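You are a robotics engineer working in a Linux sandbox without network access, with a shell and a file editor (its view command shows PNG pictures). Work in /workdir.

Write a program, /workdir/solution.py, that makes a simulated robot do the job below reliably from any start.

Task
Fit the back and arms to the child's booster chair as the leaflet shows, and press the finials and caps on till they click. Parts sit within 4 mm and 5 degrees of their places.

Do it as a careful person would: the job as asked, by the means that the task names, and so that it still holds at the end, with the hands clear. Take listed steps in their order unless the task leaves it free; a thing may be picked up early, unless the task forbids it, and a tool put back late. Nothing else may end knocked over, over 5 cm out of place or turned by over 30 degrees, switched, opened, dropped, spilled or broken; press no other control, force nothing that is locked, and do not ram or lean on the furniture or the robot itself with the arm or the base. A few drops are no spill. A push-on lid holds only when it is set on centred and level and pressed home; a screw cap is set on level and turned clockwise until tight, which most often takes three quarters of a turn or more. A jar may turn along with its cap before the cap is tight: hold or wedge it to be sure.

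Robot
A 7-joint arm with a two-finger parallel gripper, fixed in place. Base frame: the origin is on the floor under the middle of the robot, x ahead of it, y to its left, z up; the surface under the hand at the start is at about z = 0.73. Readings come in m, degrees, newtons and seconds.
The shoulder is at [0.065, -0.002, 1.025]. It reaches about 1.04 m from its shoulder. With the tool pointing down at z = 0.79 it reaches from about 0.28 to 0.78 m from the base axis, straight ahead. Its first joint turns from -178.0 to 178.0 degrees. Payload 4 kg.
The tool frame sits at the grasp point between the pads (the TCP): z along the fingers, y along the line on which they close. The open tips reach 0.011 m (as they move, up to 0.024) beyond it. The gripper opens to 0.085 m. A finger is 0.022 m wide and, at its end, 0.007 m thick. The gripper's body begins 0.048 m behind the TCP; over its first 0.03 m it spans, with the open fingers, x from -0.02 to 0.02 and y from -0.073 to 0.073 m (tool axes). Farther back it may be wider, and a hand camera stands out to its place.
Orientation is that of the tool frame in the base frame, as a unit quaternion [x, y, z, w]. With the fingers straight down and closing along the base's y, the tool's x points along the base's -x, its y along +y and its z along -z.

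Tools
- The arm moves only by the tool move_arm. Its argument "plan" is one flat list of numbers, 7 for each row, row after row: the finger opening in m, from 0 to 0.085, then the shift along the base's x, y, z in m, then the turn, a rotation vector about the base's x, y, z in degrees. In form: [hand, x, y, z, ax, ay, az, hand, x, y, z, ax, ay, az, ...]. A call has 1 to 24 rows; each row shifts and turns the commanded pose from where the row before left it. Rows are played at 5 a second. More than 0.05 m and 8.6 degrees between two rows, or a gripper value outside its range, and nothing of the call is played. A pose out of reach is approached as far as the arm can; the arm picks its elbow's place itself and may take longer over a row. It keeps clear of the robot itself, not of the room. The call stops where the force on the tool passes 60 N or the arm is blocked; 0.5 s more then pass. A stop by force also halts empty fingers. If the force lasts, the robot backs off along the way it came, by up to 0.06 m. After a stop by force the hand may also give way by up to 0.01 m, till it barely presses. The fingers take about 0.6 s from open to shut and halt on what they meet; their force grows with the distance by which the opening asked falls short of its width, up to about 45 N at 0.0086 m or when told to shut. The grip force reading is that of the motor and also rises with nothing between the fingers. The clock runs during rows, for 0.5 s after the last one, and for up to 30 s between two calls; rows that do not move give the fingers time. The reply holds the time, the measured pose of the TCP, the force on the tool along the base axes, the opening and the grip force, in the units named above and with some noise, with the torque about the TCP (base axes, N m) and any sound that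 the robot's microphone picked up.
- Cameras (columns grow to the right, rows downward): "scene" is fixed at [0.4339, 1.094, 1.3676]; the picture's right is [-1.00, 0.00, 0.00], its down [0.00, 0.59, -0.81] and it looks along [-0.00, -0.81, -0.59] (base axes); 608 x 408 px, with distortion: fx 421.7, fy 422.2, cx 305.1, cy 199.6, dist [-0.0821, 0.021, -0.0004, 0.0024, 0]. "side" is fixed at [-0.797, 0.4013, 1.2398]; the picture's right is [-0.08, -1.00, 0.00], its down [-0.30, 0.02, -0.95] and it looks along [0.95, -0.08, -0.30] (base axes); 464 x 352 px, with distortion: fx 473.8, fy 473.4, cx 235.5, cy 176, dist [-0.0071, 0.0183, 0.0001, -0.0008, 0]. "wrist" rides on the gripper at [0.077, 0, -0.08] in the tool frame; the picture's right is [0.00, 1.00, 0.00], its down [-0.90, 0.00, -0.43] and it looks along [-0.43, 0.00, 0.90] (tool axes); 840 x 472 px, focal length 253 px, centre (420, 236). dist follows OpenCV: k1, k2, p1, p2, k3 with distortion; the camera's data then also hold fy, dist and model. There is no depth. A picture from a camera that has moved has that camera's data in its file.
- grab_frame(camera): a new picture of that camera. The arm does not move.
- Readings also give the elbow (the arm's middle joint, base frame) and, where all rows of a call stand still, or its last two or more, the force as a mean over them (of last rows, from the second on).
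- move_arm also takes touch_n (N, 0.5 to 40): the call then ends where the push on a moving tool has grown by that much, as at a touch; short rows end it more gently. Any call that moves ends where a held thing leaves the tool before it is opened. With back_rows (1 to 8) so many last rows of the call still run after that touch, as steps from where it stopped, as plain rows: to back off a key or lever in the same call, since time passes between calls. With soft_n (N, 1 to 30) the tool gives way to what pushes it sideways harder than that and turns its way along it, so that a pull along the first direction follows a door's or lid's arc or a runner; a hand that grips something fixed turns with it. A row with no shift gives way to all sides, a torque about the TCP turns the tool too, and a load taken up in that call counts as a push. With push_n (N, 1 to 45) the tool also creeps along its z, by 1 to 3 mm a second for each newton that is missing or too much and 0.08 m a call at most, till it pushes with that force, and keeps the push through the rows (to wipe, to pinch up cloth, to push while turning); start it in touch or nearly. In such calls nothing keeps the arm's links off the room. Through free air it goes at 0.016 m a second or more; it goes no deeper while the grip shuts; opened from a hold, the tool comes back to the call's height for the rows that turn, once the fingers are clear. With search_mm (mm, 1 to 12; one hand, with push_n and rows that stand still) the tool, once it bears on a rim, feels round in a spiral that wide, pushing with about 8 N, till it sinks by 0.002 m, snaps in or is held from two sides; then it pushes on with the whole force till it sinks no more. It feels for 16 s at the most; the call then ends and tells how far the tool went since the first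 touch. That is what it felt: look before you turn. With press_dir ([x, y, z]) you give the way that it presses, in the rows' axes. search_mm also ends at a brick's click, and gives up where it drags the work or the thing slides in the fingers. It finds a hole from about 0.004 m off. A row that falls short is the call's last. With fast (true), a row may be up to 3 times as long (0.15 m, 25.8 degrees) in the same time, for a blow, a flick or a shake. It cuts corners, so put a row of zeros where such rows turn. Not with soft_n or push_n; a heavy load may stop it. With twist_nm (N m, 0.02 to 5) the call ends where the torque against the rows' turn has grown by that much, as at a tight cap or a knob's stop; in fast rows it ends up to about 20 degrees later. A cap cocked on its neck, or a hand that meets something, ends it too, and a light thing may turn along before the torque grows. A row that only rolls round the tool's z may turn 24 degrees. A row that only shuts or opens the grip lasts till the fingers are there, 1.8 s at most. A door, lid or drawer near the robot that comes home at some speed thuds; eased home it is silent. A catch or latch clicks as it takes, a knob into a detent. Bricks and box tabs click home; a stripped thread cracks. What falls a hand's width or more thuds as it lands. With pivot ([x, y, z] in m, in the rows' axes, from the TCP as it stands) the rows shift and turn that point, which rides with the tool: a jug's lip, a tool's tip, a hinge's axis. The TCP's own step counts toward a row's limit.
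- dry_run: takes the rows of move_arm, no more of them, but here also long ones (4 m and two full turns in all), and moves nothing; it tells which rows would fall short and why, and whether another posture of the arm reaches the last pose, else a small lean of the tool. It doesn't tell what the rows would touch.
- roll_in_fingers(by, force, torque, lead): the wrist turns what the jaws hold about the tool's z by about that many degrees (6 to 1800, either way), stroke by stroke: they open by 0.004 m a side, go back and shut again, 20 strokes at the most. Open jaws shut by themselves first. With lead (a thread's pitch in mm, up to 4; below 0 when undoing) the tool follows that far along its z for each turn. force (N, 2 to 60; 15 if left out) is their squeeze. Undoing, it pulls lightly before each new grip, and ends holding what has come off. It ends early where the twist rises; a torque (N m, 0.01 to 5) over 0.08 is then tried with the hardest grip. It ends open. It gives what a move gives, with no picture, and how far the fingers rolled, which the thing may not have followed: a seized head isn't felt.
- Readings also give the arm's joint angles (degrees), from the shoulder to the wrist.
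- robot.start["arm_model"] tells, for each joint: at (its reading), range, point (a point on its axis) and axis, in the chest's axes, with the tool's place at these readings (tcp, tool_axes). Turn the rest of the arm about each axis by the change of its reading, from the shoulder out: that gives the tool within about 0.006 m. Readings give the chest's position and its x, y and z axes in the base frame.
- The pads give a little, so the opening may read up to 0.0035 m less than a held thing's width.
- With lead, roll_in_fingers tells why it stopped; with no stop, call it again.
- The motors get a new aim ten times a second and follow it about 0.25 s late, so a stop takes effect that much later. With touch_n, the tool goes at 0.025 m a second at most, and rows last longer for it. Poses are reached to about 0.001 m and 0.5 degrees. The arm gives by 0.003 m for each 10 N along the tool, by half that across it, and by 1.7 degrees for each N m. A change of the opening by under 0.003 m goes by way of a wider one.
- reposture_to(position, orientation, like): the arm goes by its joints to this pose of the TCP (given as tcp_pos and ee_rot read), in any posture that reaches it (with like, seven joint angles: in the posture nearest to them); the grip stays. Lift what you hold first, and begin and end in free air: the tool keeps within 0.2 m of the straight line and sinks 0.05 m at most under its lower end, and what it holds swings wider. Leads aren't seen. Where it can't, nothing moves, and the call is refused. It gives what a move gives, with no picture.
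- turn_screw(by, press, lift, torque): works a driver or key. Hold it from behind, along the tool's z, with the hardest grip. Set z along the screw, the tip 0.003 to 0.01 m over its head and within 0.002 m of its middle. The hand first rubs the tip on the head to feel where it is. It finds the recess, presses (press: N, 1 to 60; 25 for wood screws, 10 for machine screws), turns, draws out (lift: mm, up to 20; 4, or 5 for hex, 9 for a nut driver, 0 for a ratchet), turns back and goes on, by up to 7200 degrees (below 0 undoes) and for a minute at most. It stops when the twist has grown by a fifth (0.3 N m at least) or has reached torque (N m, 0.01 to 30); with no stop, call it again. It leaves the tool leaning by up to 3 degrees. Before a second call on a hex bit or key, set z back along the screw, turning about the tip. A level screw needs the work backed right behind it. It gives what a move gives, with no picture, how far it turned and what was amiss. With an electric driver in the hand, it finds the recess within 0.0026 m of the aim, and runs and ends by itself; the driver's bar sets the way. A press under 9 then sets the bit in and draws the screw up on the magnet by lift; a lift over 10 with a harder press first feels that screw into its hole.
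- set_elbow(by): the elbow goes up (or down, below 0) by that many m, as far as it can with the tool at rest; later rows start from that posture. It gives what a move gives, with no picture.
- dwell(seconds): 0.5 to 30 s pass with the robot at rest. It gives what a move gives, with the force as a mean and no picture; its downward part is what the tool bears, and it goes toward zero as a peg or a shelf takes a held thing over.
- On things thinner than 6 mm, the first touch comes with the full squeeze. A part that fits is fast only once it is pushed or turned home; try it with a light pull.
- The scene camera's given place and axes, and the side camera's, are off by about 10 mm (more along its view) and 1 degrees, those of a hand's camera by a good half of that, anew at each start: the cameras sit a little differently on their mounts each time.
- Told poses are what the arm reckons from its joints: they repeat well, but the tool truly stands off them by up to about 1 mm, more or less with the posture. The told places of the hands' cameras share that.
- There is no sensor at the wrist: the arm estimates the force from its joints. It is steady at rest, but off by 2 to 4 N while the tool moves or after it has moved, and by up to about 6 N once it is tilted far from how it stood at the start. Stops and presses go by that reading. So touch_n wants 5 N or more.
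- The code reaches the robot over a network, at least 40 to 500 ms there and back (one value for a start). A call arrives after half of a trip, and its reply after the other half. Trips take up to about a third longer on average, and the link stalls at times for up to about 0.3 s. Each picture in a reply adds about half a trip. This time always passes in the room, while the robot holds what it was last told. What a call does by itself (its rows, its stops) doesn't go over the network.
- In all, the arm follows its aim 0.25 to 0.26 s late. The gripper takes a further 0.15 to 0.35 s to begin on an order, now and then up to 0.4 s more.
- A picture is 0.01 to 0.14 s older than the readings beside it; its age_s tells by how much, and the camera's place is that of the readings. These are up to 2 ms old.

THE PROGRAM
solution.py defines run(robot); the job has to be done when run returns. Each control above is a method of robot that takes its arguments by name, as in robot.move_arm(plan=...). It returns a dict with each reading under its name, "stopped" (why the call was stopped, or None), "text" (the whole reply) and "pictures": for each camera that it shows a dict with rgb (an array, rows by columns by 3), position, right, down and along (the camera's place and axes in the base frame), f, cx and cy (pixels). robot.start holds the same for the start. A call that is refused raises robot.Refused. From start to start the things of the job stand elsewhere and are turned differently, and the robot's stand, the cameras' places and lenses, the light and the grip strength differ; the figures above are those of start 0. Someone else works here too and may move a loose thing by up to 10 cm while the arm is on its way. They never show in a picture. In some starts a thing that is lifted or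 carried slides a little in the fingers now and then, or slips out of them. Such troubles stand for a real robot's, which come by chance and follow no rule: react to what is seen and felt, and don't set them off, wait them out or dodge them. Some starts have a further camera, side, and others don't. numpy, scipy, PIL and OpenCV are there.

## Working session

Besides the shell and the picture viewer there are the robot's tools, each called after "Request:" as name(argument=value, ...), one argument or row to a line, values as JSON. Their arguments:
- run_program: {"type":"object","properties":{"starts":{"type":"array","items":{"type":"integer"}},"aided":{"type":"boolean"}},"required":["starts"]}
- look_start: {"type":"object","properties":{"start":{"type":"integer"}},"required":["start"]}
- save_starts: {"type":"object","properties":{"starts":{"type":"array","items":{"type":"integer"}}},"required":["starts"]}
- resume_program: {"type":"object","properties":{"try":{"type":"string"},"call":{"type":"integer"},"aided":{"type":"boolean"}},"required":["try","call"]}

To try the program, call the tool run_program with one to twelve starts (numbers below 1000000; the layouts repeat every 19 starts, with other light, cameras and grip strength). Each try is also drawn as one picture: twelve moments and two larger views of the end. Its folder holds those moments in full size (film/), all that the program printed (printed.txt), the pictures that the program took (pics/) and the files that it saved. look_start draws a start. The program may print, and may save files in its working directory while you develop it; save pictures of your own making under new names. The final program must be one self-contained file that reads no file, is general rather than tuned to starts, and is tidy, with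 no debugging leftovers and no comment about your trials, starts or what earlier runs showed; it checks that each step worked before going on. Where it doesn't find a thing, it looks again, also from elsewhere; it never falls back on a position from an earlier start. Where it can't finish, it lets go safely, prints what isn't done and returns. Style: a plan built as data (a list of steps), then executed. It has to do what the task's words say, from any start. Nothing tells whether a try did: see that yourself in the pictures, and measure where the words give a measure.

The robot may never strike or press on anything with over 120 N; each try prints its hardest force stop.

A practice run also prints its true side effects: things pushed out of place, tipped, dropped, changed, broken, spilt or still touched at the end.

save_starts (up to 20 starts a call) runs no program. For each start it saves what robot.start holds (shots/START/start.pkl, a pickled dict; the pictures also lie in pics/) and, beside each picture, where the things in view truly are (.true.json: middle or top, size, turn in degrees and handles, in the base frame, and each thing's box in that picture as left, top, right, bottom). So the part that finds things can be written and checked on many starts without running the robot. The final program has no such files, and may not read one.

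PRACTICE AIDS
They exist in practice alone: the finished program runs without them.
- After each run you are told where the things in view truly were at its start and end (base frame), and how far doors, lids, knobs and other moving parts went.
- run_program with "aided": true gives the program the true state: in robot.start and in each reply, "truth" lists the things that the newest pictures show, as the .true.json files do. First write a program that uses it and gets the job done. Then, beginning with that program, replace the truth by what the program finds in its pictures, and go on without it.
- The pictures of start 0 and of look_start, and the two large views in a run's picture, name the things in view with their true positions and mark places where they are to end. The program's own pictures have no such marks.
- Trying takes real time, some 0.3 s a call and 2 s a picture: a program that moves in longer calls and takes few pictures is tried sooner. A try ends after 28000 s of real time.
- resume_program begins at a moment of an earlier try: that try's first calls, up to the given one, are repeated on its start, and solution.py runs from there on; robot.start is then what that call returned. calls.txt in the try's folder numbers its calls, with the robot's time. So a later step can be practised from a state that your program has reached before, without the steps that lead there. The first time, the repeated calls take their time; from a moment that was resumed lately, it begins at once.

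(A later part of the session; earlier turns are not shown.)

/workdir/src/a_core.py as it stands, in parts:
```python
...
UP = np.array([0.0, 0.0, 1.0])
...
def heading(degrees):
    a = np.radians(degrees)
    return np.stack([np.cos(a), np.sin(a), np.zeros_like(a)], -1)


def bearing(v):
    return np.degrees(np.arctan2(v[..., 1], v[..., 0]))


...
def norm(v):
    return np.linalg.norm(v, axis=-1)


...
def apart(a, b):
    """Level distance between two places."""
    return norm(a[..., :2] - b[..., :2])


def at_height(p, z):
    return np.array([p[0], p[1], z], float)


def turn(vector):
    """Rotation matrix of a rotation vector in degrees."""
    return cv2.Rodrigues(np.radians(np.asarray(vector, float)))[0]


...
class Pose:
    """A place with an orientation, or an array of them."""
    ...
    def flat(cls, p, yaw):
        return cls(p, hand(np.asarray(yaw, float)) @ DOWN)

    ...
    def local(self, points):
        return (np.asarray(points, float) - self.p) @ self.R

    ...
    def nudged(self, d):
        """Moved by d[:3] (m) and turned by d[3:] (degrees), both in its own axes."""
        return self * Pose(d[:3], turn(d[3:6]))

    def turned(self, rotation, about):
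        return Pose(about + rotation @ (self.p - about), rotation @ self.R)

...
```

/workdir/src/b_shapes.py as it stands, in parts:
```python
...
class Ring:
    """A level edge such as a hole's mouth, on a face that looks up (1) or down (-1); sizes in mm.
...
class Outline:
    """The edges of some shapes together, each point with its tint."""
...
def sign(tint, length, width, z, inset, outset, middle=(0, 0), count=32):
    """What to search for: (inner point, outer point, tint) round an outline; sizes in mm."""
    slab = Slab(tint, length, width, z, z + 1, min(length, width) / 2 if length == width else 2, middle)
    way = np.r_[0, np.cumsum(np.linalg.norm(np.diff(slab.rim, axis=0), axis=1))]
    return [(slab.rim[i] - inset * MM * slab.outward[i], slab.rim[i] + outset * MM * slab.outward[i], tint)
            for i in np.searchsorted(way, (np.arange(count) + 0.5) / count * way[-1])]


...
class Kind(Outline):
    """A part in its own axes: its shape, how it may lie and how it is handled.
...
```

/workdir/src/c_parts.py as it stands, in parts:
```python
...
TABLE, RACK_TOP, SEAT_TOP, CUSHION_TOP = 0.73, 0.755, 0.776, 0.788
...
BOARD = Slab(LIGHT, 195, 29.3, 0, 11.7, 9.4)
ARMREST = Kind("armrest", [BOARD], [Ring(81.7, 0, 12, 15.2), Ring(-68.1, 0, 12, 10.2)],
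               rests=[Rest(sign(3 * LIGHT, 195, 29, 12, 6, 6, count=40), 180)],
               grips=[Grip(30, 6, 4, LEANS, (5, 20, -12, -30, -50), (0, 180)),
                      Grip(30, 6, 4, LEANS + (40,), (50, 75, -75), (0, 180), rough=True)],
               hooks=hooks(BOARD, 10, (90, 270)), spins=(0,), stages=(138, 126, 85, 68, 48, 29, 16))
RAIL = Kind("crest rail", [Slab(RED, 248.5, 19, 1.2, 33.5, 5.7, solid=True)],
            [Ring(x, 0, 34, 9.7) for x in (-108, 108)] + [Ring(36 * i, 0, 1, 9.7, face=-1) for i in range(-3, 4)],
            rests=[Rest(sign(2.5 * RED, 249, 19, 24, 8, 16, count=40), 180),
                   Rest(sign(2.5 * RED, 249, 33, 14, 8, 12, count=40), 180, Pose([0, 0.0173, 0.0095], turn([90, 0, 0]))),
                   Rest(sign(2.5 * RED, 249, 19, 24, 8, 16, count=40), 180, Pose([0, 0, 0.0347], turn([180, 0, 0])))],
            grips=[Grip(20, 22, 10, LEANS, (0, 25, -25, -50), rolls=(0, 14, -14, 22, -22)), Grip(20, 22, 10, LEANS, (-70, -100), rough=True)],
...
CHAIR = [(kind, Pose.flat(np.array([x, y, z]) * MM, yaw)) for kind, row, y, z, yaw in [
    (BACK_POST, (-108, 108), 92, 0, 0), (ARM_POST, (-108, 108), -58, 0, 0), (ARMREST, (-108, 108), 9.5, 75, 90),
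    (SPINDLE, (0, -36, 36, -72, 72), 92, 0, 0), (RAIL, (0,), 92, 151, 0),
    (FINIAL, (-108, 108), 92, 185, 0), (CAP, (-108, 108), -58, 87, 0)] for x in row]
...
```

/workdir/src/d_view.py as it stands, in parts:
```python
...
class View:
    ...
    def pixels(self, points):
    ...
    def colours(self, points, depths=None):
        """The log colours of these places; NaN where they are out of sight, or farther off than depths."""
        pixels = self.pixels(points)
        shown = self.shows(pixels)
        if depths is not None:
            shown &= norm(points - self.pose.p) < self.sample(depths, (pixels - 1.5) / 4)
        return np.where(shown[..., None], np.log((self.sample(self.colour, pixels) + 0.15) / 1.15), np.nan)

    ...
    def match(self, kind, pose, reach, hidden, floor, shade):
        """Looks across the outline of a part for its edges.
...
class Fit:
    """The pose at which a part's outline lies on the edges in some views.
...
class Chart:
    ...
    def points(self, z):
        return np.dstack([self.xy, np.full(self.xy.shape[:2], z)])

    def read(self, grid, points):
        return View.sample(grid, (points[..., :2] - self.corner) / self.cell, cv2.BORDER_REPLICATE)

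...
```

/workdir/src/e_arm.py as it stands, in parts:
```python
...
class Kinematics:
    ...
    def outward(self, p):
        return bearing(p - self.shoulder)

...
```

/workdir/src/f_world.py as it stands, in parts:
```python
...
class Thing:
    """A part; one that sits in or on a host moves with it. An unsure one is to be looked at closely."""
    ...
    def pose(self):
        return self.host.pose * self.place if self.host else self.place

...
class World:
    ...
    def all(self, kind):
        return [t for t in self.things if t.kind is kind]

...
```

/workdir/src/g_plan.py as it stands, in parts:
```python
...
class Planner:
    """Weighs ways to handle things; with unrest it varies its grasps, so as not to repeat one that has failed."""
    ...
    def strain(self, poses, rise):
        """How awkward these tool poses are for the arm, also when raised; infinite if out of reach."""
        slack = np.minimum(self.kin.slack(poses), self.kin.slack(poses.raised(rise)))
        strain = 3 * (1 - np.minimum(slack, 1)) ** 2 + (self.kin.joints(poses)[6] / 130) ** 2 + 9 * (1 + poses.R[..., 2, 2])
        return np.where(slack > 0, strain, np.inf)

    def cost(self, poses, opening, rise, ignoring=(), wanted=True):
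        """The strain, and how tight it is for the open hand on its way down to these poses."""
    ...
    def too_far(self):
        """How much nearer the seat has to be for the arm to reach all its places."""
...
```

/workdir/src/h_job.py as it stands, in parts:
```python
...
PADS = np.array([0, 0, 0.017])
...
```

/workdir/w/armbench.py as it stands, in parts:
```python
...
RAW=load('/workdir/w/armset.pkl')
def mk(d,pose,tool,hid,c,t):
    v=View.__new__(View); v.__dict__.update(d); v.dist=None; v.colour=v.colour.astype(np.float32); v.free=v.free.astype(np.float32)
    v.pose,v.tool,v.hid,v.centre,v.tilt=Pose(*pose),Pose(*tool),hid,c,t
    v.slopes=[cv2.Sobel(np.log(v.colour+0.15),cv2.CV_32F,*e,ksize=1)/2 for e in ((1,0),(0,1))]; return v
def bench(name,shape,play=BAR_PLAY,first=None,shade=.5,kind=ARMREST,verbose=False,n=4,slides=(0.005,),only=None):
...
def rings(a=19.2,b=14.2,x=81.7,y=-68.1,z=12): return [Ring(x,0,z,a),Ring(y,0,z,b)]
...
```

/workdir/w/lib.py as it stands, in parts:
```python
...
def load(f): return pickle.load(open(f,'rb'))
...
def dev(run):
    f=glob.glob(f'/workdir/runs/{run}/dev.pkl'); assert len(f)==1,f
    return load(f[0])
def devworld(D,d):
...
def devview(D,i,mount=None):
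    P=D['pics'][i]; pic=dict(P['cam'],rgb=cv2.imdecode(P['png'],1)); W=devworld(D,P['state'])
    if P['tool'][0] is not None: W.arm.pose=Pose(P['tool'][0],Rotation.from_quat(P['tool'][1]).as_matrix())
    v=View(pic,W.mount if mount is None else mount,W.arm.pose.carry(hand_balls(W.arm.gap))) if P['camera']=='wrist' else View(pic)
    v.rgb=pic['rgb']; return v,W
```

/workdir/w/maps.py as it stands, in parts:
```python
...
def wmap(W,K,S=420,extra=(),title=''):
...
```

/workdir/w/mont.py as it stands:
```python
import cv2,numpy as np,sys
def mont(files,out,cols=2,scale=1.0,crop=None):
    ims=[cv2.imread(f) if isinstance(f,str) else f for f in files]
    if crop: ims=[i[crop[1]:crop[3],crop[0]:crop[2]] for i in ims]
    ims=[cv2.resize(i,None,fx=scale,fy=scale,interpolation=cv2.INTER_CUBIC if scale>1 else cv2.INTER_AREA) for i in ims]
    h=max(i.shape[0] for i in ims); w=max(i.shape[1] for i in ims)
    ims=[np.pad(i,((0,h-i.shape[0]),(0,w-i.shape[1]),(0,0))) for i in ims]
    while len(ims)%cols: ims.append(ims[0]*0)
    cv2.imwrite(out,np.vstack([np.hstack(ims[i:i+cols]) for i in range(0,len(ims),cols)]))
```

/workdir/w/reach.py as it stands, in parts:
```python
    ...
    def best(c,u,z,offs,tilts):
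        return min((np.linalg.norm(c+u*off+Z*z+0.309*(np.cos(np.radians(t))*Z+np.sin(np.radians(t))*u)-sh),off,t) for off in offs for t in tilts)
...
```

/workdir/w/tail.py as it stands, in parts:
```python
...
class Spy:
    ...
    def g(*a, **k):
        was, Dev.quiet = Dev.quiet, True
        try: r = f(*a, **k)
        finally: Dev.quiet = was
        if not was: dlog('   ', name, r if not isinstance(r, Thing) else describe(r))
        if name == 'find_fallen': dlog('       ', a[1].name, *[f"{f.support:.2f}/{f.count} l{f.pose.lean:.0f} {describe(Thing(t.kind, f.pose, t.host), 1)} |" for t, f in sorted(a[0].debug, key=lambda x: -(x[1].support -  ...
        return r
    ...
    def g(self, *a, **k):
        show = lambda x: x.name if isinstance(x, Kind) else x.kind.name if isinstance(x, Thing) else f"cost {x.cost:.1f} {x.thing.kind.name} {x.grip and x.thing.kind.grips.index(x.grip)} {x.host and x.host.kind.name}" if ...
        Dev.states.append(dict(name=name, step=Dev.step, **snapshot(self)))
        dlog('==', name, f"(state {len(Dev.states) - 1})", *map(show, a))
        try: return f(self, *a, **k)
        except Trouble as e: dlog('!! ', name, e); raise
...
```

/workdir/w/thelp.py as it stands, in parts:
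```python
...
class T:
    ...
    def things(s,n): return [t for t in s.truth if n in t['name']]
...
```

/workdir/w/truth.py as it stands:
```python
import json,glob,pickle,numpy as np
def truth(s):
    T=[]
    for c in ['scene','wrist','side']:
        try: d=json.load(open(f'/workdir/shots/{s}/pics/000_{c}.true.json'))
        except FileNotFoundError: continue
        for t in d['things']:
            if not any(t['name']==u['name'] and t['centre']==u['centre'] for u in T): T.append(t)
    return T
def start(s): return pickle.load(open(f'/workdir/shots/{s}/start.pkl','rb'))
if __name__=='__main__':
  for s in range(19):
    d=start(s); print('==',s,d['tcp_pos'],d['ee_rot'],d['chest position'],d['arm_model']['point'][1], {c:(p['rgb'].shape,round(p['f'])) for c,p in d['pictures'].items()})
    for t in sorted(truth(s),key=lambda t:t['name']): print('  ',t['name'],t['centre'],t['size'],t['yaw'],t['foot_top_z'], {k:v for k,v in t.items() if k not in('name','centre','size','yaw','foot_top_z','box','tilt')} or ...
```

```bash
cd /workdir/w; cat > t.py <<'E'
from armbench import *
which=sys.argv[1]
R=rings(18.5,14.3)
P=np.array([.0006,.0007,.0004,.5,1.5,.7])
if which=='0':
    bench('rings x.6 first',Outline(BOARD,*R),play=P,first=np.array([.001,.0007,.0004,.5,1.0,.7]),verbose=True,n=7,shade=.35)
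else:
    bench('rail',RAIL.in_hand,kind=RAIL,verbose=True)
E
export OMP_NUM_THREADS=1 OPENBLAS_NUM_THREADS=1; python3 t.py 0 > a.txt & python3 t.py 1 > b.txt; wait; cat a.txt b.txt
```

```text
024 12 1/0 (-0.2,0.8) 1/1 (-0.3,0.5) 2/2 (-0.1,1.1) 1/1 (-0.5,0.5) 2/2 (-0.8,0.8) 3/3 (-0.3,0.5) 2/2 (-0.7,0.2)
024 12 1/0 (0.9,-0.5) 2/2 (0.6,0.7) 2/1 (0.3,0.8) 4/2 (0.2,2.1) 3/2 (0.6,1.2) 1/2 (1.0,0.9) 1/2 (0.3,0.2)
025 12 6/0 (-1.6,2.5) 2/5 (0.4,1.3) 5/4 (0.2,-0.2) 15/16 (0.5,-0.6) 15/15 (0.2,-0.4) 11/13 (0.2,0.1) 14/14 (0.4,0.1)
025 12 0/1 (1.1,0.2) 0/1 (0.3,1.0) 1/1 (1.4,0.1) 0/1 (0.5,0.6) 0/1 (1.2,0.4) 1/1 (1.2,-0.1) 1/1 (0.6,-0.1)
025 2 1/0 (0.7,-0.4) 0/1 (0.3,1.2) 1/2 (1.1,1.3) 2/2 (-0.0,1.0) 1/1 (-0.3,0.8) 1/2 (-0.5,1.4) 2/1 (-0.3,0.6)
025 2 5/1 (-1.4,-2.4) 4/1 (-1.7,-2.5) 4/1 (-1.2,-2.0) 4/1 (-1.3,-2.8) 5/1 (-1.0,-1.9) 4/1 (-0.9,-2.3) 5/1 (-1.3,-2.0)
025 60 0/0 (0.5,0.2) 0/0 (0.3,0.5) 0/0 (-0.2,0.3) 1/0 (-0.2,1.0) 0/0 (-0.2,0.5) 0/0 (-0.4,1.3) 0/0 (0.2,0.6)
025 60 1/1 (-0.1,0.8) 1/0 (-0.8,0.6) 0/1 (-0.2,0.9) 1/0 (0.4,1.2) 1/0 (-0.0,0.4) 1/1 (-0.0,0.5) 1/1 (0.9,0.3)
026 12 1/0 (-0.2,0.3) 0/0 (0.6,0.2) 0/0 (0.0,0.3) 3/3 (0.3,-0.1) 0/0 (-0.1,0.6) 1/0 (0.0,0.8) 1/2 (-0.2,0.1)
026 12 2/1 (0.6,-1.0) 8/7 (0.5,-0.8) 2/1 (0.5,0.4) 5/3 (0.0,-0.7) 5/6 (0.3,-0.6) 4/3 (0.3,-0.7) 5/6 (-0.3,-0.1)
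026 2 0/0S (0.2,1.9) 0/0 (-0.1,0.8) 0/1 (-0.4,1.2) 1/1 (-0.1,1.0) 1/1 (-0.8,1.2) 1/1 (-0.4,1.6) 1/1 (-0.9,1.5)
026 2 0/0 (-0.5,0.7) 3/2 (-0.4,1.1) 2/1 (-0.4,0.8) 2/2 (-0.3,1.0) 2/2 (-0.8,0.5) 1/1 (-0.4,1.1) 2/2 (0.2,0.3)
026 42 1/0 (-1.1,0.0) 0/0 (-0.5,0.9) 0/1 (-0.8,0.2) 1/0 (-0.5,0.4) 0/1 (-0.5,1.2) 1/0 (-0.6,0.7) 1/1 (-0.2,-0.6)
026 42 0/0 (-0.9,0.5) 1/0 (-0.7,0.5) 1/1 (-0.1,0.5) 1/1 (-1.0,0.1) 1/0 (-0.6,0.1) 2/1 (-1.0,1.0) 1/1 (-0.7,0.8)
026 9 0/0 (0.4,0.1) 2/2 (0.9,0.2) 0/1 (0.6,0.4) 0/0 (0.6,0.3) 0/1 (0.3,-0.0) 0/1 (1.0,0.5) 1/1 (0.6,0.6)
026 9 0/0 (1.3,-0.2) 2/0 (1.1,-1.3) 1/1 (1.3,0.3) 0/0 (0.7,-0.4) 1/0 (1.0,-0.2) 0/1 (1.5,-0.3) 1/1 (0.9,-0.3)
028 1 0/1 (0.2,0.2) 0/0 (-0.2,-0.5) 0/1 (0.2,-0.2) 3/3 (0.5,-0.6) 1/0 (0.6,-1.1) 2/1 (0.2,-0.6) 3/0 (0.1,-1.9)
028 1 1/0 (0.0,1.2) 1/1 (0.4,0.8) 1/2 (1.0,0.8) 0/0 (0.5,0.5) 0/0 (0.5,0.7) 0/0 (0.8,0.3) 1/1 (0.3,-0.0)
028 2 1/1 (0.2,1.6) 0/1 (0.5,1.3) 0/1 (-0.2,1.7) 1/1 (-0.0,1.6) 0/1 (-0.0,1.2) 0/1 (-0.6,1.1) 1/1 (0.4,0.5)
028 2 1/0 (-0.7,1.1) 1/1 (-0.6,1.2) 0/0 (-0.4,0.7) 1/1 (-0.2,1.3) 1/1 (-0.1,0.6) 1/1 (-0.5,0.3) 0/1 (-0.6,0.9)
029 10 0/1 (0.8,0.2) 1/0 (-0.8,0.6) 1/1 (-0.1,0.4) 0/0 (-0.8,0.6) 1/0 (-0.3,1.6) 0/1 (-0.9,0.4) 1/1 (-0.5,1.0)
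029 10 1/1 (0.9,1.1) 0/1 (0.8,1.6) 0/0 (0.7,0.4) 0/0 (0.9,0.4) 1/1 (1.1,0.4) 1/1 (0.6,0.9) 1/1 (0.8,1.0)
029 11 0/0 (1.1,0.5) 1/1 (0.2,0.4) 1/1 (0.6,1.2) 1/1 (0.4,0.8) 1/1 (-0.1,0.4) 0/1 (0.3,0.3) 0/1 (-0.1,0.7)
029 13 1/0 (0.3,0.4) 0/0 (0.5,1.0) 1/1 (0.3,1.3) 0/1 (-0.3,0.6) 0/1 (0.3,1.1) 0/1 (-0.3,1.3) 3/2 (-0.6,0.3)
029 13 8/0 (-1.2,6.1) 6/2 (-0.9,6.3) 5/2 (-1.4,6.4) 2/7 (-0.5,3.9) 1/3 (-0.0,3.7) 1/3 (-0.8,4.1) 1/3 (-0.7,4.4)
029 14 0/0 (1.5,-0.3) 1/1 (1.1,0.2) 2/2 (1.9,0.3) 1/1 (0.9,0.0) 0/1 (1.3,0.4) 0/0 (0.9,-0.2) 0/0 (0.3,0.2)
029 14 0/0 (-0.2,0.5) 0/0 (-0.5,0.8) 0/0 (-0.5,0.5) 0/0 (-0.1,0.3) 1/0 (-0.2,-0.3) 0/0 (0.2,-0.0) 0/0 (0.0,0.2)
029 7 0/0 (-0.1,0.4) 0/0 (-0.1,-0.2) 0/0 (-0.3,0.2) 0/0 (0.0,0.7) 0/0 (-0.4,0.8) 0/0 (-0.5,0.2) 0/1 (-0.5,0.7)
029 7 0/0 (0.4,0.5) 0/0 (-0.2,0.3) 0/1 (0.0,0.0) 1/0 (-0.1,-0.1) 1/0 (-0.3,0.4) 0/1 (-0.1,-0.3) 0/0 (0.4,0.4)
030 114 4/3 (-1.1,-0.5) 1/2 (-0.1,0.5) 1/0 (-0.7,0.5) 1/0 (-0.7,0.4) 3/2 (-0.5,0.5) 4/3 (0.1,1.0) 3/2 (-0.7,0.9)
030 114 0/0 (-0.2,0.1) 0/0 (-0.3,-0.5) 0/0 (0.1,-0.6) 0/0 (1.1,-0.0) 0/0 (1.0,-0.2) 0/0 (0.7,-0.1) 1/0 (0.4,0.5)
030 116 1/1 (-0.5,0.2) 0/1 (0.3,0.7) 0/1 (-0.1,-0.1) 0/1 (-0.8,-0.5) 1/1 (-0.7,0.3) 1/1 (-0.1,0.8) 0/1 (-1.0,0.4)
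030 116 1/0 (-0.8,-0.2) 3/2 (-0.1,-0.2) 3/2 (-0.4,-0.1) 3/2 (-0.3,0.1) 3/2 (-1.0,0.6) 2/2 (-0.0,0.7) 3/3 (-0.1,0.7)
030 118 0/0 (-0.9,-0.6) 0/0 (-1.2,-0.3) 0/0 (-0.3,-0.1) 0/0 (-0.5,0.1) 0/0 (0.1,0.5) 0/0 (0.3,0.4) 0/0 (-0.4,0.5)
030 118 0/0 (-0.2,0.3) 0/0 (-0.4,0.7) 0/0 (-0.3,0.4) 0/0 (-0.4,0.9) 1/0 (-0.1,0.6) 0/0 (-0.2,-0.1) 0/0 (-0.6,0.5)
030 121 1/0 (-0.9,0.6) 0/0 (-0.4,0.4) 0/0 (-0.5,0.7) 0/0 (0.0,0.3) 1/0 (-0.3,0.8) 0/0 (-0.9,0.4) 1/0 (0.1,0.0)
030 121 1/0 (-0.6,0.4) 0/0 (0.4,-0.3) 0/1 (-0.3,0.3) 0/0 (-0.1,0.4) 1/1 (-0.3,0.6) 0/0 (0.2,0.0) 0/1 (-0.6,0.3)
030 123 0/0 (0.2,0.1) 0/0 (0.3,0.5) 0/1 (0.4,0.2) 0/1 (0.6,0.1) 0/0 (0.8,0.2) 0/1 (0.5,0.8) 0/1 (0.5,0.6)
030 123 1/0S (3.0,2.7) 0/1 (2.2,2.3) 0/1 (2.0,3.0) 0/0 (3.1,3.5) 0/0 (1.9,3.1) 2/1 (3.0,2.4) 1/0 (1.8,2.0)
030 124 0/1 (-0.1,1.1) 1/0 (0.3,0.9) 1/0 (0.8,-1.0) 2/2 (-0.1,0.5) 1/1 (0.2,1.0) 1/1 (-0.3,0.8) 0/0 (0.8,0.2)
030 124 0/0 (0.5,0.7) 0/0 (0.5,0.2) 0/0 (0.1,0.6) 0/0 (-0.6,0.9) 0/1 (0.2,0.7) 0/0 (-0.0,0.5) 0/1 (0.3,0.6)
030 127 0/1 (-0.5,0.3) 0/0 (-0.8,1.2) 1/1 (-0.9,1.2) 2/2 (-0.7,0.7) 1/1 (-1.1,0.7) 1/1 (-1.0,1.0) 0/1 (-0.9,0.7)
030 127 1/0 (0.1,1.1) 0/1 (-0.3,0.3) 0/1 (0.5,0.8) 2/2 (-0.2,0.3) 1/2 (-0.1,0.7) 1/4 (-0.5,5.0) 1/4 (-0.7,4.4)
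030 128 0/1 (-0.9,-0.0) 1/1 (-0.7,0.0) 0/0 (-0.1,0.4) 2/0 (-1.7,1.2) 0/0 (-0.0,0.3) 1/0 (0.1,0.9) 0/0 (0.4,0.0)
030 128 4/4 (-1.0,2.0) 2/2 (-0.8,0.9) 1/1 (-0.6,1.7) 1/0 (-0.4,1.3) 2/1 (-0.8,-0.0) 0/0 (0.3,0.5) 2/1 (-0.3,0.7)
030 129 5/0 (1.0,-3.3) 3/5 (0.1,-0.4) 3/4 (-0.2,0.4) 3/4 (0.7,-0.5) 7/4 (0.2,-1.7) 6/3 (-0.2,-1.4) 12/13 (-0.1,-0.0)
030 129 1/0 (-0.3,0.4) 3/3 (0.3,0.4) 3/3 (-0.3,0.3) 3/3 (-0.2,-0.1) 4/4 (0.2,0.7) 5/6 (0.4,0.4) 6/6 (-0.7,1.0)
030 131 0/0 (-0.7,0.0) 0/1 (0.2,-0.1) 1/0 (-0.1,-0.0) 0/0 (-0.0,-0.2) 0/1 (0.3,0.5) 1/0 (0.2,-0.3) 0/1 (-0.3,-0.5)
030 131 0/0 (0.8,0.4) 0/1 (0.5,0.7) 2/0 (0.9,-0.9) 4/5 (1.6,-0.1) 4/4 (1.5,0.6) 3/2 (1.0,1.3) 1/0 (0.7,1.7)
030 132 1/0 (0.6,-0.5) 1/1 (0.1,0.0) 2/2 (0.6,0.5) 1/1 (0.1,-0.1) 1/1 (-0.5,0.2) 1/1 (0.0,-0.1) 2/2 (0.2,-0.4)
030 132 1/0 (0.9,-1.3) 1/1 (0.0,-0.7) 0/1 (0.9,0.3) 3/2 (-0.1,0.1) 2/1 (0.1,-3.0) 1/1 (0.1,-0.2) 2/1 (0.2,-2.2)
rings x.6 first mean [ 0.19  0.03 -0.05  0.49  0.78  0.01] sd [1.1  0.71 0.63 1.11] max [7.8 3.1 2.1 6.4] 35s
026 12 1/0 (-0.1,-0.7) 0/1 (0.5,-1.3) 1/1 (-0.4,-1.0) 0/2 (0.0,-1.1)
026 2 2/0 (-0.4,-1.0) 0/3 (-0.9,-1.4) 0/2 (-0.2,-1.5) 1/2 (-1.0,-1.1)
026 42 1/1 (0.2,-1.1) 0/2 (0.3,-1.6) 0/2 (-0.8,-1.7) 0/2 (-0.1,-0.9)
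026 9 1/0 (1.6,1.0) 0/1 (1.7,1.7) 0/2 (1.1,2.1) 0/2 (1.9,1.4)
030 114 1/0 (-0.2,1.2) 1/1 (0.1,1.8) 0/1 (-0.8,0.9) 0/1 (-1.2,1.1)
030 116 1/0 (-0.3,-0.1) 1/1 (-0.6,-0.8) 0/2 (0.0,-0.1) 1/2 (0.2,-0.7)
030 118 0/0 (-0.7,-0.7) 0/0 (-0.4,-0.6) 0/0 (-0.3,-0.5) 0/1 (-1.2,-0.4)
030 121 2/4 (2.2,-1.2) 0/2 (1.9,-1.4) 0/2 (2.5,-0.5) 0/1 (1.9,-1.0)
030 123 2/0 (2.4,0.5) 0/2 (1.1,0.5) 0/2 (2.4,0.7) 1/2 (1.7,0.0)
030 124 1/1 (-0.0,-1.0) 0/0 (-1.2,-0.5) 0/0 (-0.4,-0.8) 0/0 (0.4,-0.9)
030 127 1/1 (0.6,1.5) 0/1 (0.8,1.4) 0/1 (-0.2,2.2) 1/1 (0.5,2.4)
030 128 1/0 (0.7,0.9) 0/1 (1.1,0.3) 0/1 (0.5,0.8) 1/1 (0.9,1.1)
030 131 2/0 (1.2,1.7) 0/2 (1.1,2.0) 0/2 (1.5,1.3) 1/2 (0.6,1.6)
030 132 1/0 (0.4,-0.9) 0/2 (1.4,-0.6) 0/2 (1.2,-0.5) 1/2 (1.4,-1.2)
rail mean [-0.62  0.48 -0.21  0.02  0.97  0.  ] sd [1.18 1.   0.72 1.18] max [2.6 2.5 1.6 2.4] 4s
```

```bash
cd /workdir/w; cat > t.py <<'E'
from armbench import *
R=rings(18.5,14.3); shape=Outline(BOARD,*R); ims=[]
A=[x for x in RAW if x[1]=='armrest']
def pick(run,n): return [x for x in A if x[0].endswith(run[4:]) and x[0][:3]==run[:3] and x[0][9:]==run[4:]][n]
for run,n in (('025_12',0),('025_2',1),('029_13',1),('030_129',0),('030_123',1),('026_2',0)):
    r,k,p,seq=pick(run,n); v=mk(*seq[0]); tool=v.tool; hold=Pose(*p); pads=tool*Pose(PADS); out=[]
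    for sw in (0,2.5,-2.5,5,-5,8,-8):
        f=Fit(shape,tool*hold.turned(turn([0,sw,0]),PADS),[v],[.001,.0007,.0004,.5,1,.7],.003,v.hid,0,frame=pads,shade=.35); out.append(f)
    print(run,[f'{f.support:.2f}/{f.count} l{f.pose.lean:.0f}' for f in out])
    for f in (out[0],max(out,key=lambda f:(f.support-.35)*f.count)):
        pts,push,off,clear,span=v.match(shape,f.pose,.0012,v.hid,0,.35); px=v.pixels(pts); y=int(max(px[:,1].min()-10,0))
        im=cv2.resize(v.rgb[y:y+170,40:140,::-1],None,fx=2.4,fy=2.4,interpolation=cv2.INTER_CUBIC); im=cv2.copyMakeBorder(im,0,408-im.shape[0],0,0,0)
        for q,c,o,s in zip(px,clear,off,span): cv2.circle(im,tuple(((q-[40,y]+.5)*2.4*16).astype(int)),22,(0,255,0) if c>.5 and abs(o)<max(.5*s,1) else (0,0,255),-1,cv2.LINE_AA,4)
        ims.append(im)
cv2.imwrite('a.png',np.vstack([np.hstack(ims[0::2]),np.hstack(ims[1::2])]))
E
python3 t.py
```

```text
025_12 ['0.57/89 l1', '0.62/90 l3', '0.70/82 l2', '0.71/92 l6', '0.75/79 l4', '0.70/95 l8', '0.64/75 l7']
025_2 ['0.53/130 l1', '0.53/130 l2', '0.69/124 l3', '0.52/129 l3', '0.70/122 l4', '0.34/134 l8', '0.72/123 l5']
029_13 ['0.62/70 l0', '0.65/72 l3', '0.54/63 l2', '0.62/74 l5', '0.54/63 l5', '0.66/76 l8', '0.51/64 l8']
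030_129 ['0.57/76 l1', '0.54/78 l2', '0.62/71 l3', '0.48/79 l4', '0.77/71 l5', '0.46/84 l7', '0.60/72 l8']
030_123 ['0.77/101 l0', '0.81/99 l1', '0.71/103 l1', '0.69/99 l2', '0.63/105 l2', '0.56/97 l4', '0.54/111 l5']
026_2 ['0.76/95 l1', '0.75/96 l0', '0.76/94 l2', '0.74/102 l2', '0.55/94 l5', '0.45/119 l8', '0.57/91 l7']
```

View /workdir/w/a.png

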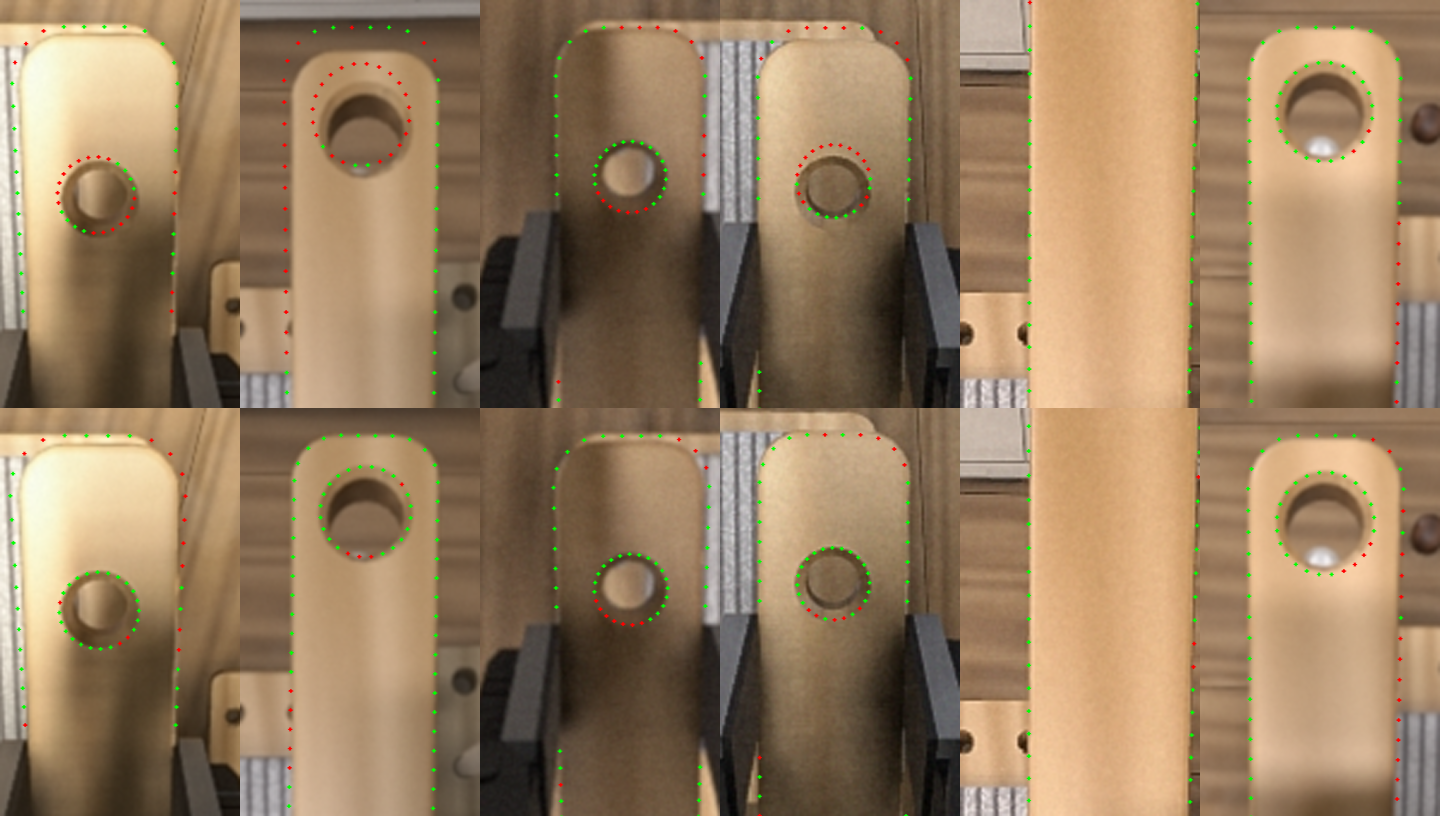

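```bash
cd /workdir/w; cat > t.py <<'E'
from lib import *
from maps import wmap
ims=[];pics=[]
for run in ('030_start115','028_start1'):
    D=dev(run); S=[s for s in D['states'] if s['name']=='fit' and s['step']==7]; W=devworld(D,S[0]); ims.append(wmap(W,W.kin,S=600,title=run))
    v,_=devview(D,2); G=W.ground; im=v.rgb[...,::-1].copy()
    P=G.chart.points(TABLE)[abs(G.wall)<0.003]
    for q in v.pixels(P[v.pose.local(P)[:,2]>.05]):
        if abs(q).max()<2000: cv2.circle(im,tuple(q.astype(int)),1,(0,255,0),-1)
    pics.append(cv2.resize(im,(600,337)))
    P=Planner(W,W.kin); tgt=W.seat.pose*CHAIR[4][1]; g=ARMREST.grips[0]; poses=tgt*g.holds
    st=P.strain(poses,.138); c=P.cost(poses,g.opening,.138); print(run,np.isfinite(st).sum(),np.isfinite(c).sum(),c.min(), P.too_far())
cv2.imwrite('a.png',np.vstack([np.hstack(ims),np.hstack(pics)]))
E
python3 t.py
```

```text
030_start115 19 0 inf 0.0
028_start1 19 0 inf 0.0
```

View /workdir/w/a.png

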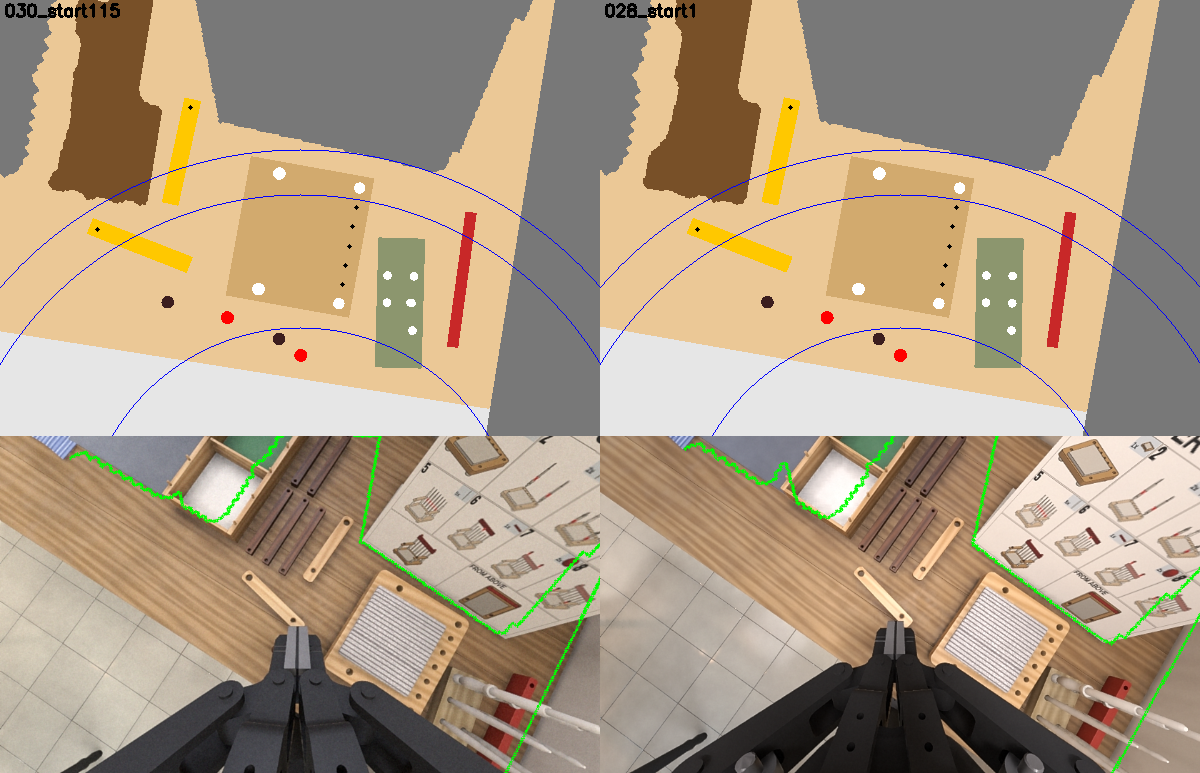

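```bash
cd /workdir/w; cat > t.py <<'E'
from lib import *
for run in ('030_start115','030_start121','030_start127','030_start129','030_start114'):
    D=dev(run); W=devworld(D,[s for s in D['states'] if s['name']=='draw_seat_near'][0]); G=W.ground
    V=[devview(D,i,W.mount)[0] for i in (1,2)]
    out=W.kin.outward(W.seat.pose.p); pts=[]
    for a in np.arange(-7,8,1.):
        r=np.arange(.55,1.1,.001); P=at_height(W.kin.shoulder,TABLE)+r[:,None]*heading(out+a); pts.append(P[np.argmax(G.chart.read(G.wall,P)<0)])
    pts=np.array(pts); m=pts.mean(0); u=np.linalg.svd(pts-m)[2][0]; n=np.cross(UP,u); n*=np.sign(n@heading(out)); best=[]
    for off in np.arange(-.01,.011,.002):
      for phi in np.arange(0,70,1.):
        w=np.sin(np.radians(phi))*n+np.cos(np.radians(phi))*UP
        a,b=np.meshgrid(np.linspace(-.1,.1,80),np.linspace(.02,.2,80)); P=m+off*n+a[...,None]*u+b[...,None]*w
        x,y=[v.colours(P).mean(-1) for v in V]; ok=np.isfinite(x+y)
        if ok.sum()>1500: best.append((np.corrcoef(x[ok],y[ok])[0,1],phi,off))
    print(run,np.round(max(best),3),apart(m,W.kin.shoulder).round(3))
E
python3 t.py
```

```text
030_start115 [ 0.975 30.    -0.006] 0.744
030_start121 [ 0.993 30.    -0.006] 0.935
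030_start127 [ 0.992 30.    -0.006] 0.862
030_start129 [ 0.603 57.    -0.01 ] 0.77
030_start114 [ 0.984 30.    -0.006] 0.739
```

```bash
cd /workdir/w; cat mkworlds.py; cat > t.py <<'E'
from lib import *
K={'old':ARMREST,'chamfer':Kind('armrest',[BOARD],[Ring(81.7,0,12,18.5),Ring(-68.1,0,12,14.3)]),
   'both':Kind('armrest',[BOARD],[Ring(81.7,0,12,18.5),Ring(-68.1,0,12,14.3),Ring(81.7,0,10,15.2),Ring(-68.1,0,10,10.2)])}
E={k:[] for k in K}; F={k:[] for k in K}
for f in sorted(glob.glob('/workdir/runs/02[689]*/dev.pkl')+glob.glob('/workdir/runs/030*/dev.pkl')):
    D=load(f); P=D['pics']
    if '115' in f: continue
    for i,p in enumerate(P[1:],1):
        held=lambda q:[t for t in q['state']['things'] if t[3]=='arm']
        if held(p) and not held(P[i-1]) and held(p)[0][0]=='armrest' and p['truth']:
            o=Pose(*p['state']['origin'][:2]); u=min([u for u in P[i-1]['truth'] if 'chair armrest' in u['name']],key=lambda u:norm(u['centre']-o.p))
            v,W=devview(D,i-1); t=min(W.all(ARMREST),key=lambda t:norm(t.pose.p-o.p)); A=Pose.flat([0,0,0],bearing(W.arm.pose.R[:,1])+90)
            if u['tilt']>1: continue
            V=[devview(D,j,W.mount)[0] for j in (0,1)]
            for k,kind in K.items():
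                t.kind=kind; fit=W.fit(t,[v]); E[k].append([*((fit.pose([0,0,.006])-u['centre'])@A.R*1000)[:2],fit.support])
                if norm(min(devworld(D,D['states'][1]).all(ARMREST),key=lambda q:norm(q.pose.p-o.p)).pose.p-o.p)<.004:
                    fit=W.fit(t,V,reach=.003); g=Thing(kind,t.pose.nudged([0,0,0,0,0,180])); W.things.remove(t); fl=W.fit(g,V,reach=.003); W.things.append(t); F[k].append([fit.support,fit.support-fl.support])
for k in K: e=np.array(E[k]); q=np.array(F[k]); print(k,len(e),e.mean(0).round(2),e.std(0).round(2),abs(e).max(0).round(1),'far sup, margin over flipped',q.mean(0).round(2),q.min(0).round(2))
E
python3 t.py
```

```text
from surveys import *
out={}
for s,vs,W in surveys():
    if s%19 in out: continue
    W.things=[t for t in W.things if t.host or not t.kind.grips]
    W.ground=Ground(vs[:5],W.things,W.kin.shoulder); W.take_stock(vs); G=W.ground=Ground(vs,W.things,W.kin.shoulder)
    print(s,[k.name for k in W.missing()],end='; ')
    out[s%19]=dict(K=W.kin.__dict__,ground=(G.wall,G.edge,G.clutter,G.chart.corner),things=[(t.kind.name,t.pose.p,t.pose.R,t.host is not None) for t in W.things])
pickle.dump(out,open('worlds.pkl','wb'))
old 43 [-0.29  0.06  0.89] [1.01 0.93 0.04] [2.3 2.2 0.9] far sup, margin over flipped [0.93 0.12] [0.83 0.05]
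chamfer 43 [-0.18  0.05  0.83] [0.84 0.92 0.05] [2.  2.2 0.9] far sup, margin over flipped [0.79 0.02] [ 0.68 -0.05]
both 43 [-0.17  0.04  0.85] [0.84 0.93 0.05] [2.1 2.2 1. ] far sup, margin over flipped [0.8  0.09] [0.68 0.01]
```

```bash
cd /workdir; a=$(grep -n "!! " runs/030_start128/dev.txt | head -1 | cut -d: -f1); sed -n "$((a-10)),$((a+130))p" runs/030_start128/dev.txt | grep -v "PIC\|   move" | cut -c1-200; sed -n "$((a-10)),$((a))p" runs/030_start128/dev.txt | cut -c1-200
```

```text
[274 531.6] == fit (state 97) finial 
[274 531.6] == take (state 98) cost 1.4 finial 0 None
[282 548.7] !!  take the finial slid in the fingers
[282 548.7] !!  fit the finial slid in the fingers
[282 548.7] == recover (state 99)
[284 551.6] == search (state 100)
[294 565.3]     find_rack True
[294 565.3]     find_fallen finial [0.408 0.129 0.741] lean 90 None TRUE e2 t90
[294 565.3]         finial 0.94/86 l90 e2 t90 | 0.95/83 l90 e2 t90 | 0.91/89 l90 e3 t90 | 0.88/94 l90 e2 t90 |
[294 565.3] == look_closely (state 101) finial
[300 583.7]   set_ 0 {'by': 0.15} [0.3236 0.8003] [22 88  0  0] F [-1.3, 2.7, 0.2] T [-0.19, -0.1, 0.13] gap 0.0 out of reach, approached as far as the arm can: row 1
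[308 595.5]     find_fallen finial [0.408 0.128 0.74 ] lean 90 None TRUE e1 t90
[308 595.5]         finial 0.91/319 l90 e1 t90 | 0.88/318 l90 e2 t90 | 0.77/326 l90 e3 t90 | 0.75/324 l90 e3 t90 |
[308 595.5] == fit (state 102) finial 
[308 595.5] == take (state 103) cost 12.8 finial 0 None
[308 595.5] !!  take there is no clear way
[308 595.5] !!  fit there is no clear way
[308 595.5] == recover (state 104)
[310 605.8] == search (state 105)
[320 620.6]     find_rack True
[320 620.6] == look_closely (state 106) finial
[323 628.1]   set_ 0 {'by': 0.15} [0.3196 0.7994] [  33 -132    0    0] F [0.9, 0.9, -0.6] T [0.03, 0.16, 0.18] gap 0.0 out of reach, approached as far as the arm can: row 1
[327 637.7]   set_ 0 {'by': 0.15} [0.323  0.7994] [22 89  0  0] F [0.7, 2.7, -0.9] T [-0.15, 0.18, 0.26] gap 0.0 out of reach, approached as far as the arm can: row 1
[335 649.6]     find_fallen finial [0.408 0.129 0.74 ] lean 90 None TRUE e1 t90
[335 649.6]         finial 0.89/319 l90 e1 t90 | 0.87/323 l90 e1 t90 | 0.76/321 l90 e3 t90 | 0.74/320 l90 e3 t90 |
[335 649.6] == fit (state 107) finial 
[335 649.6] == take (state 108) cost 14.4 finial 0 None
[336 652.4]   set_ 0 {'by': 0.15} [0.3237 0.7989] [ 19 -89   0   0] F [-0.1, 2.3, -0.7] T [-0.18, -0.02, 0.17] gap 0.0 out of reach, approached as far as the arm can: row 1
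[336 652.4] !!  take there is no clear way
[336 652.4] !!  fit there is no clear way
[336 652.4] == recover (state 109)
[338 661.4] == search (state 110)
[348 676.2]     find_rack True
[348 676.2] == look_closely (state 111) finial
[351 683.3]   set_ 0 {'by': 0.15} [0.3187 0.7998] [  32 -132    0    0] F [-1.2, 3.2, -0.4] T [-0.33, -0.12, 0.12] gap 0.0 out of reach, approached as far as the arm can: row 1
[355 692.4]   set_ 0 {'by': 0.15} [0.3222 0.7998] [22 88  0  0] F [-1.0, 2.1, 0.9] T [-0.24, -0.03, 0.24] gap 0.0 out of reach, approached as far as the arm can: row 1
[363 704.2]     find_fallen finial [0.408 0.129 0.74 ] lean 90 None TRUE e2 t90
[363 704.2]         finial 0.84/332 l90 e2 t90 | 0.85/318 l90 e2 t90 | 0.75/312 l90 e3 t90 | 0.73/316 l90 e3 t90 |
[363 704.2] == fit (state 112) finial 
[363 704.2] == rearrange (state 113) finial 
[363 704.2] == take (state 114) cost 10.6 finial 2 None
[369 716.8] == set_down (state 115) cost 10.6 finial 2 None
[371 723.5] == let_go (state 116)  None
[373 726.2] == take (state 117) cost 5.5 finial 0 None
[374 728.3]   set_ 0 {'by': 0.15} [0.4305 0.7855] [  20 -150    0    0] F [1.3, 2.5, -0.9] T [-0.11, 0.23, 0.1] gap 40.9 out of reach, approached as far as the arm can: row 1
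[274 531.6] == fit (state 97) finial 
[274 531.6] == take (state 98) cost 1.4 finial 0 None
[275 536.3]   move 13  [0.3942 0.8219] [24  6  0  0] F [0.4, 1.1, -0.4] T [-0.06, 0.12, 0.25] gap 37.3
[276 536.3] PIC 91 wrist
[277 537.9]   move 1  [0.3952 0.8191] [24  6  0  0] F [-0.2, 1.7, 0.2] T [-0.04, 0.06, 0.24] gap 37.3
[278 541.4]   move 13 {'touch_n': 9.0} [0.3952 0.7573] [24  6  0  0] F [0.4, 2.4, -0.5] T [-0.17, 0.09, 0.21] gap 37.3
[279 542.8]   move 1  [0.3952 0.7575] [24  6  0  0] F [-0.2, 2.6, -0.6] T [-0.33, 0.0, 0.16] gap 22.4
[280 544.3]   move 3  [0.3952 0.7975] [24  6  0  0] F [-0.5, 2.0, -1.5] T [-0.13, -0.04, 0.17] gap 16.5
[281 547.3]   move 11 {'touch_n': 8.0} [0.3953 0.7576] [24  6  0  0] F [-0.2, 1.9, -1.8] T [-0.16, 0.08, 0.2] gap 16.5
[282 548.7]   move 1  [0.3962 0.7577] [24  6  0  0] F [0.2, 2.4, -1.2] T [-0.12, 0.07, 0.17] gap 37.3
[282 548.7] !!  take the finial slid in the fingers
```

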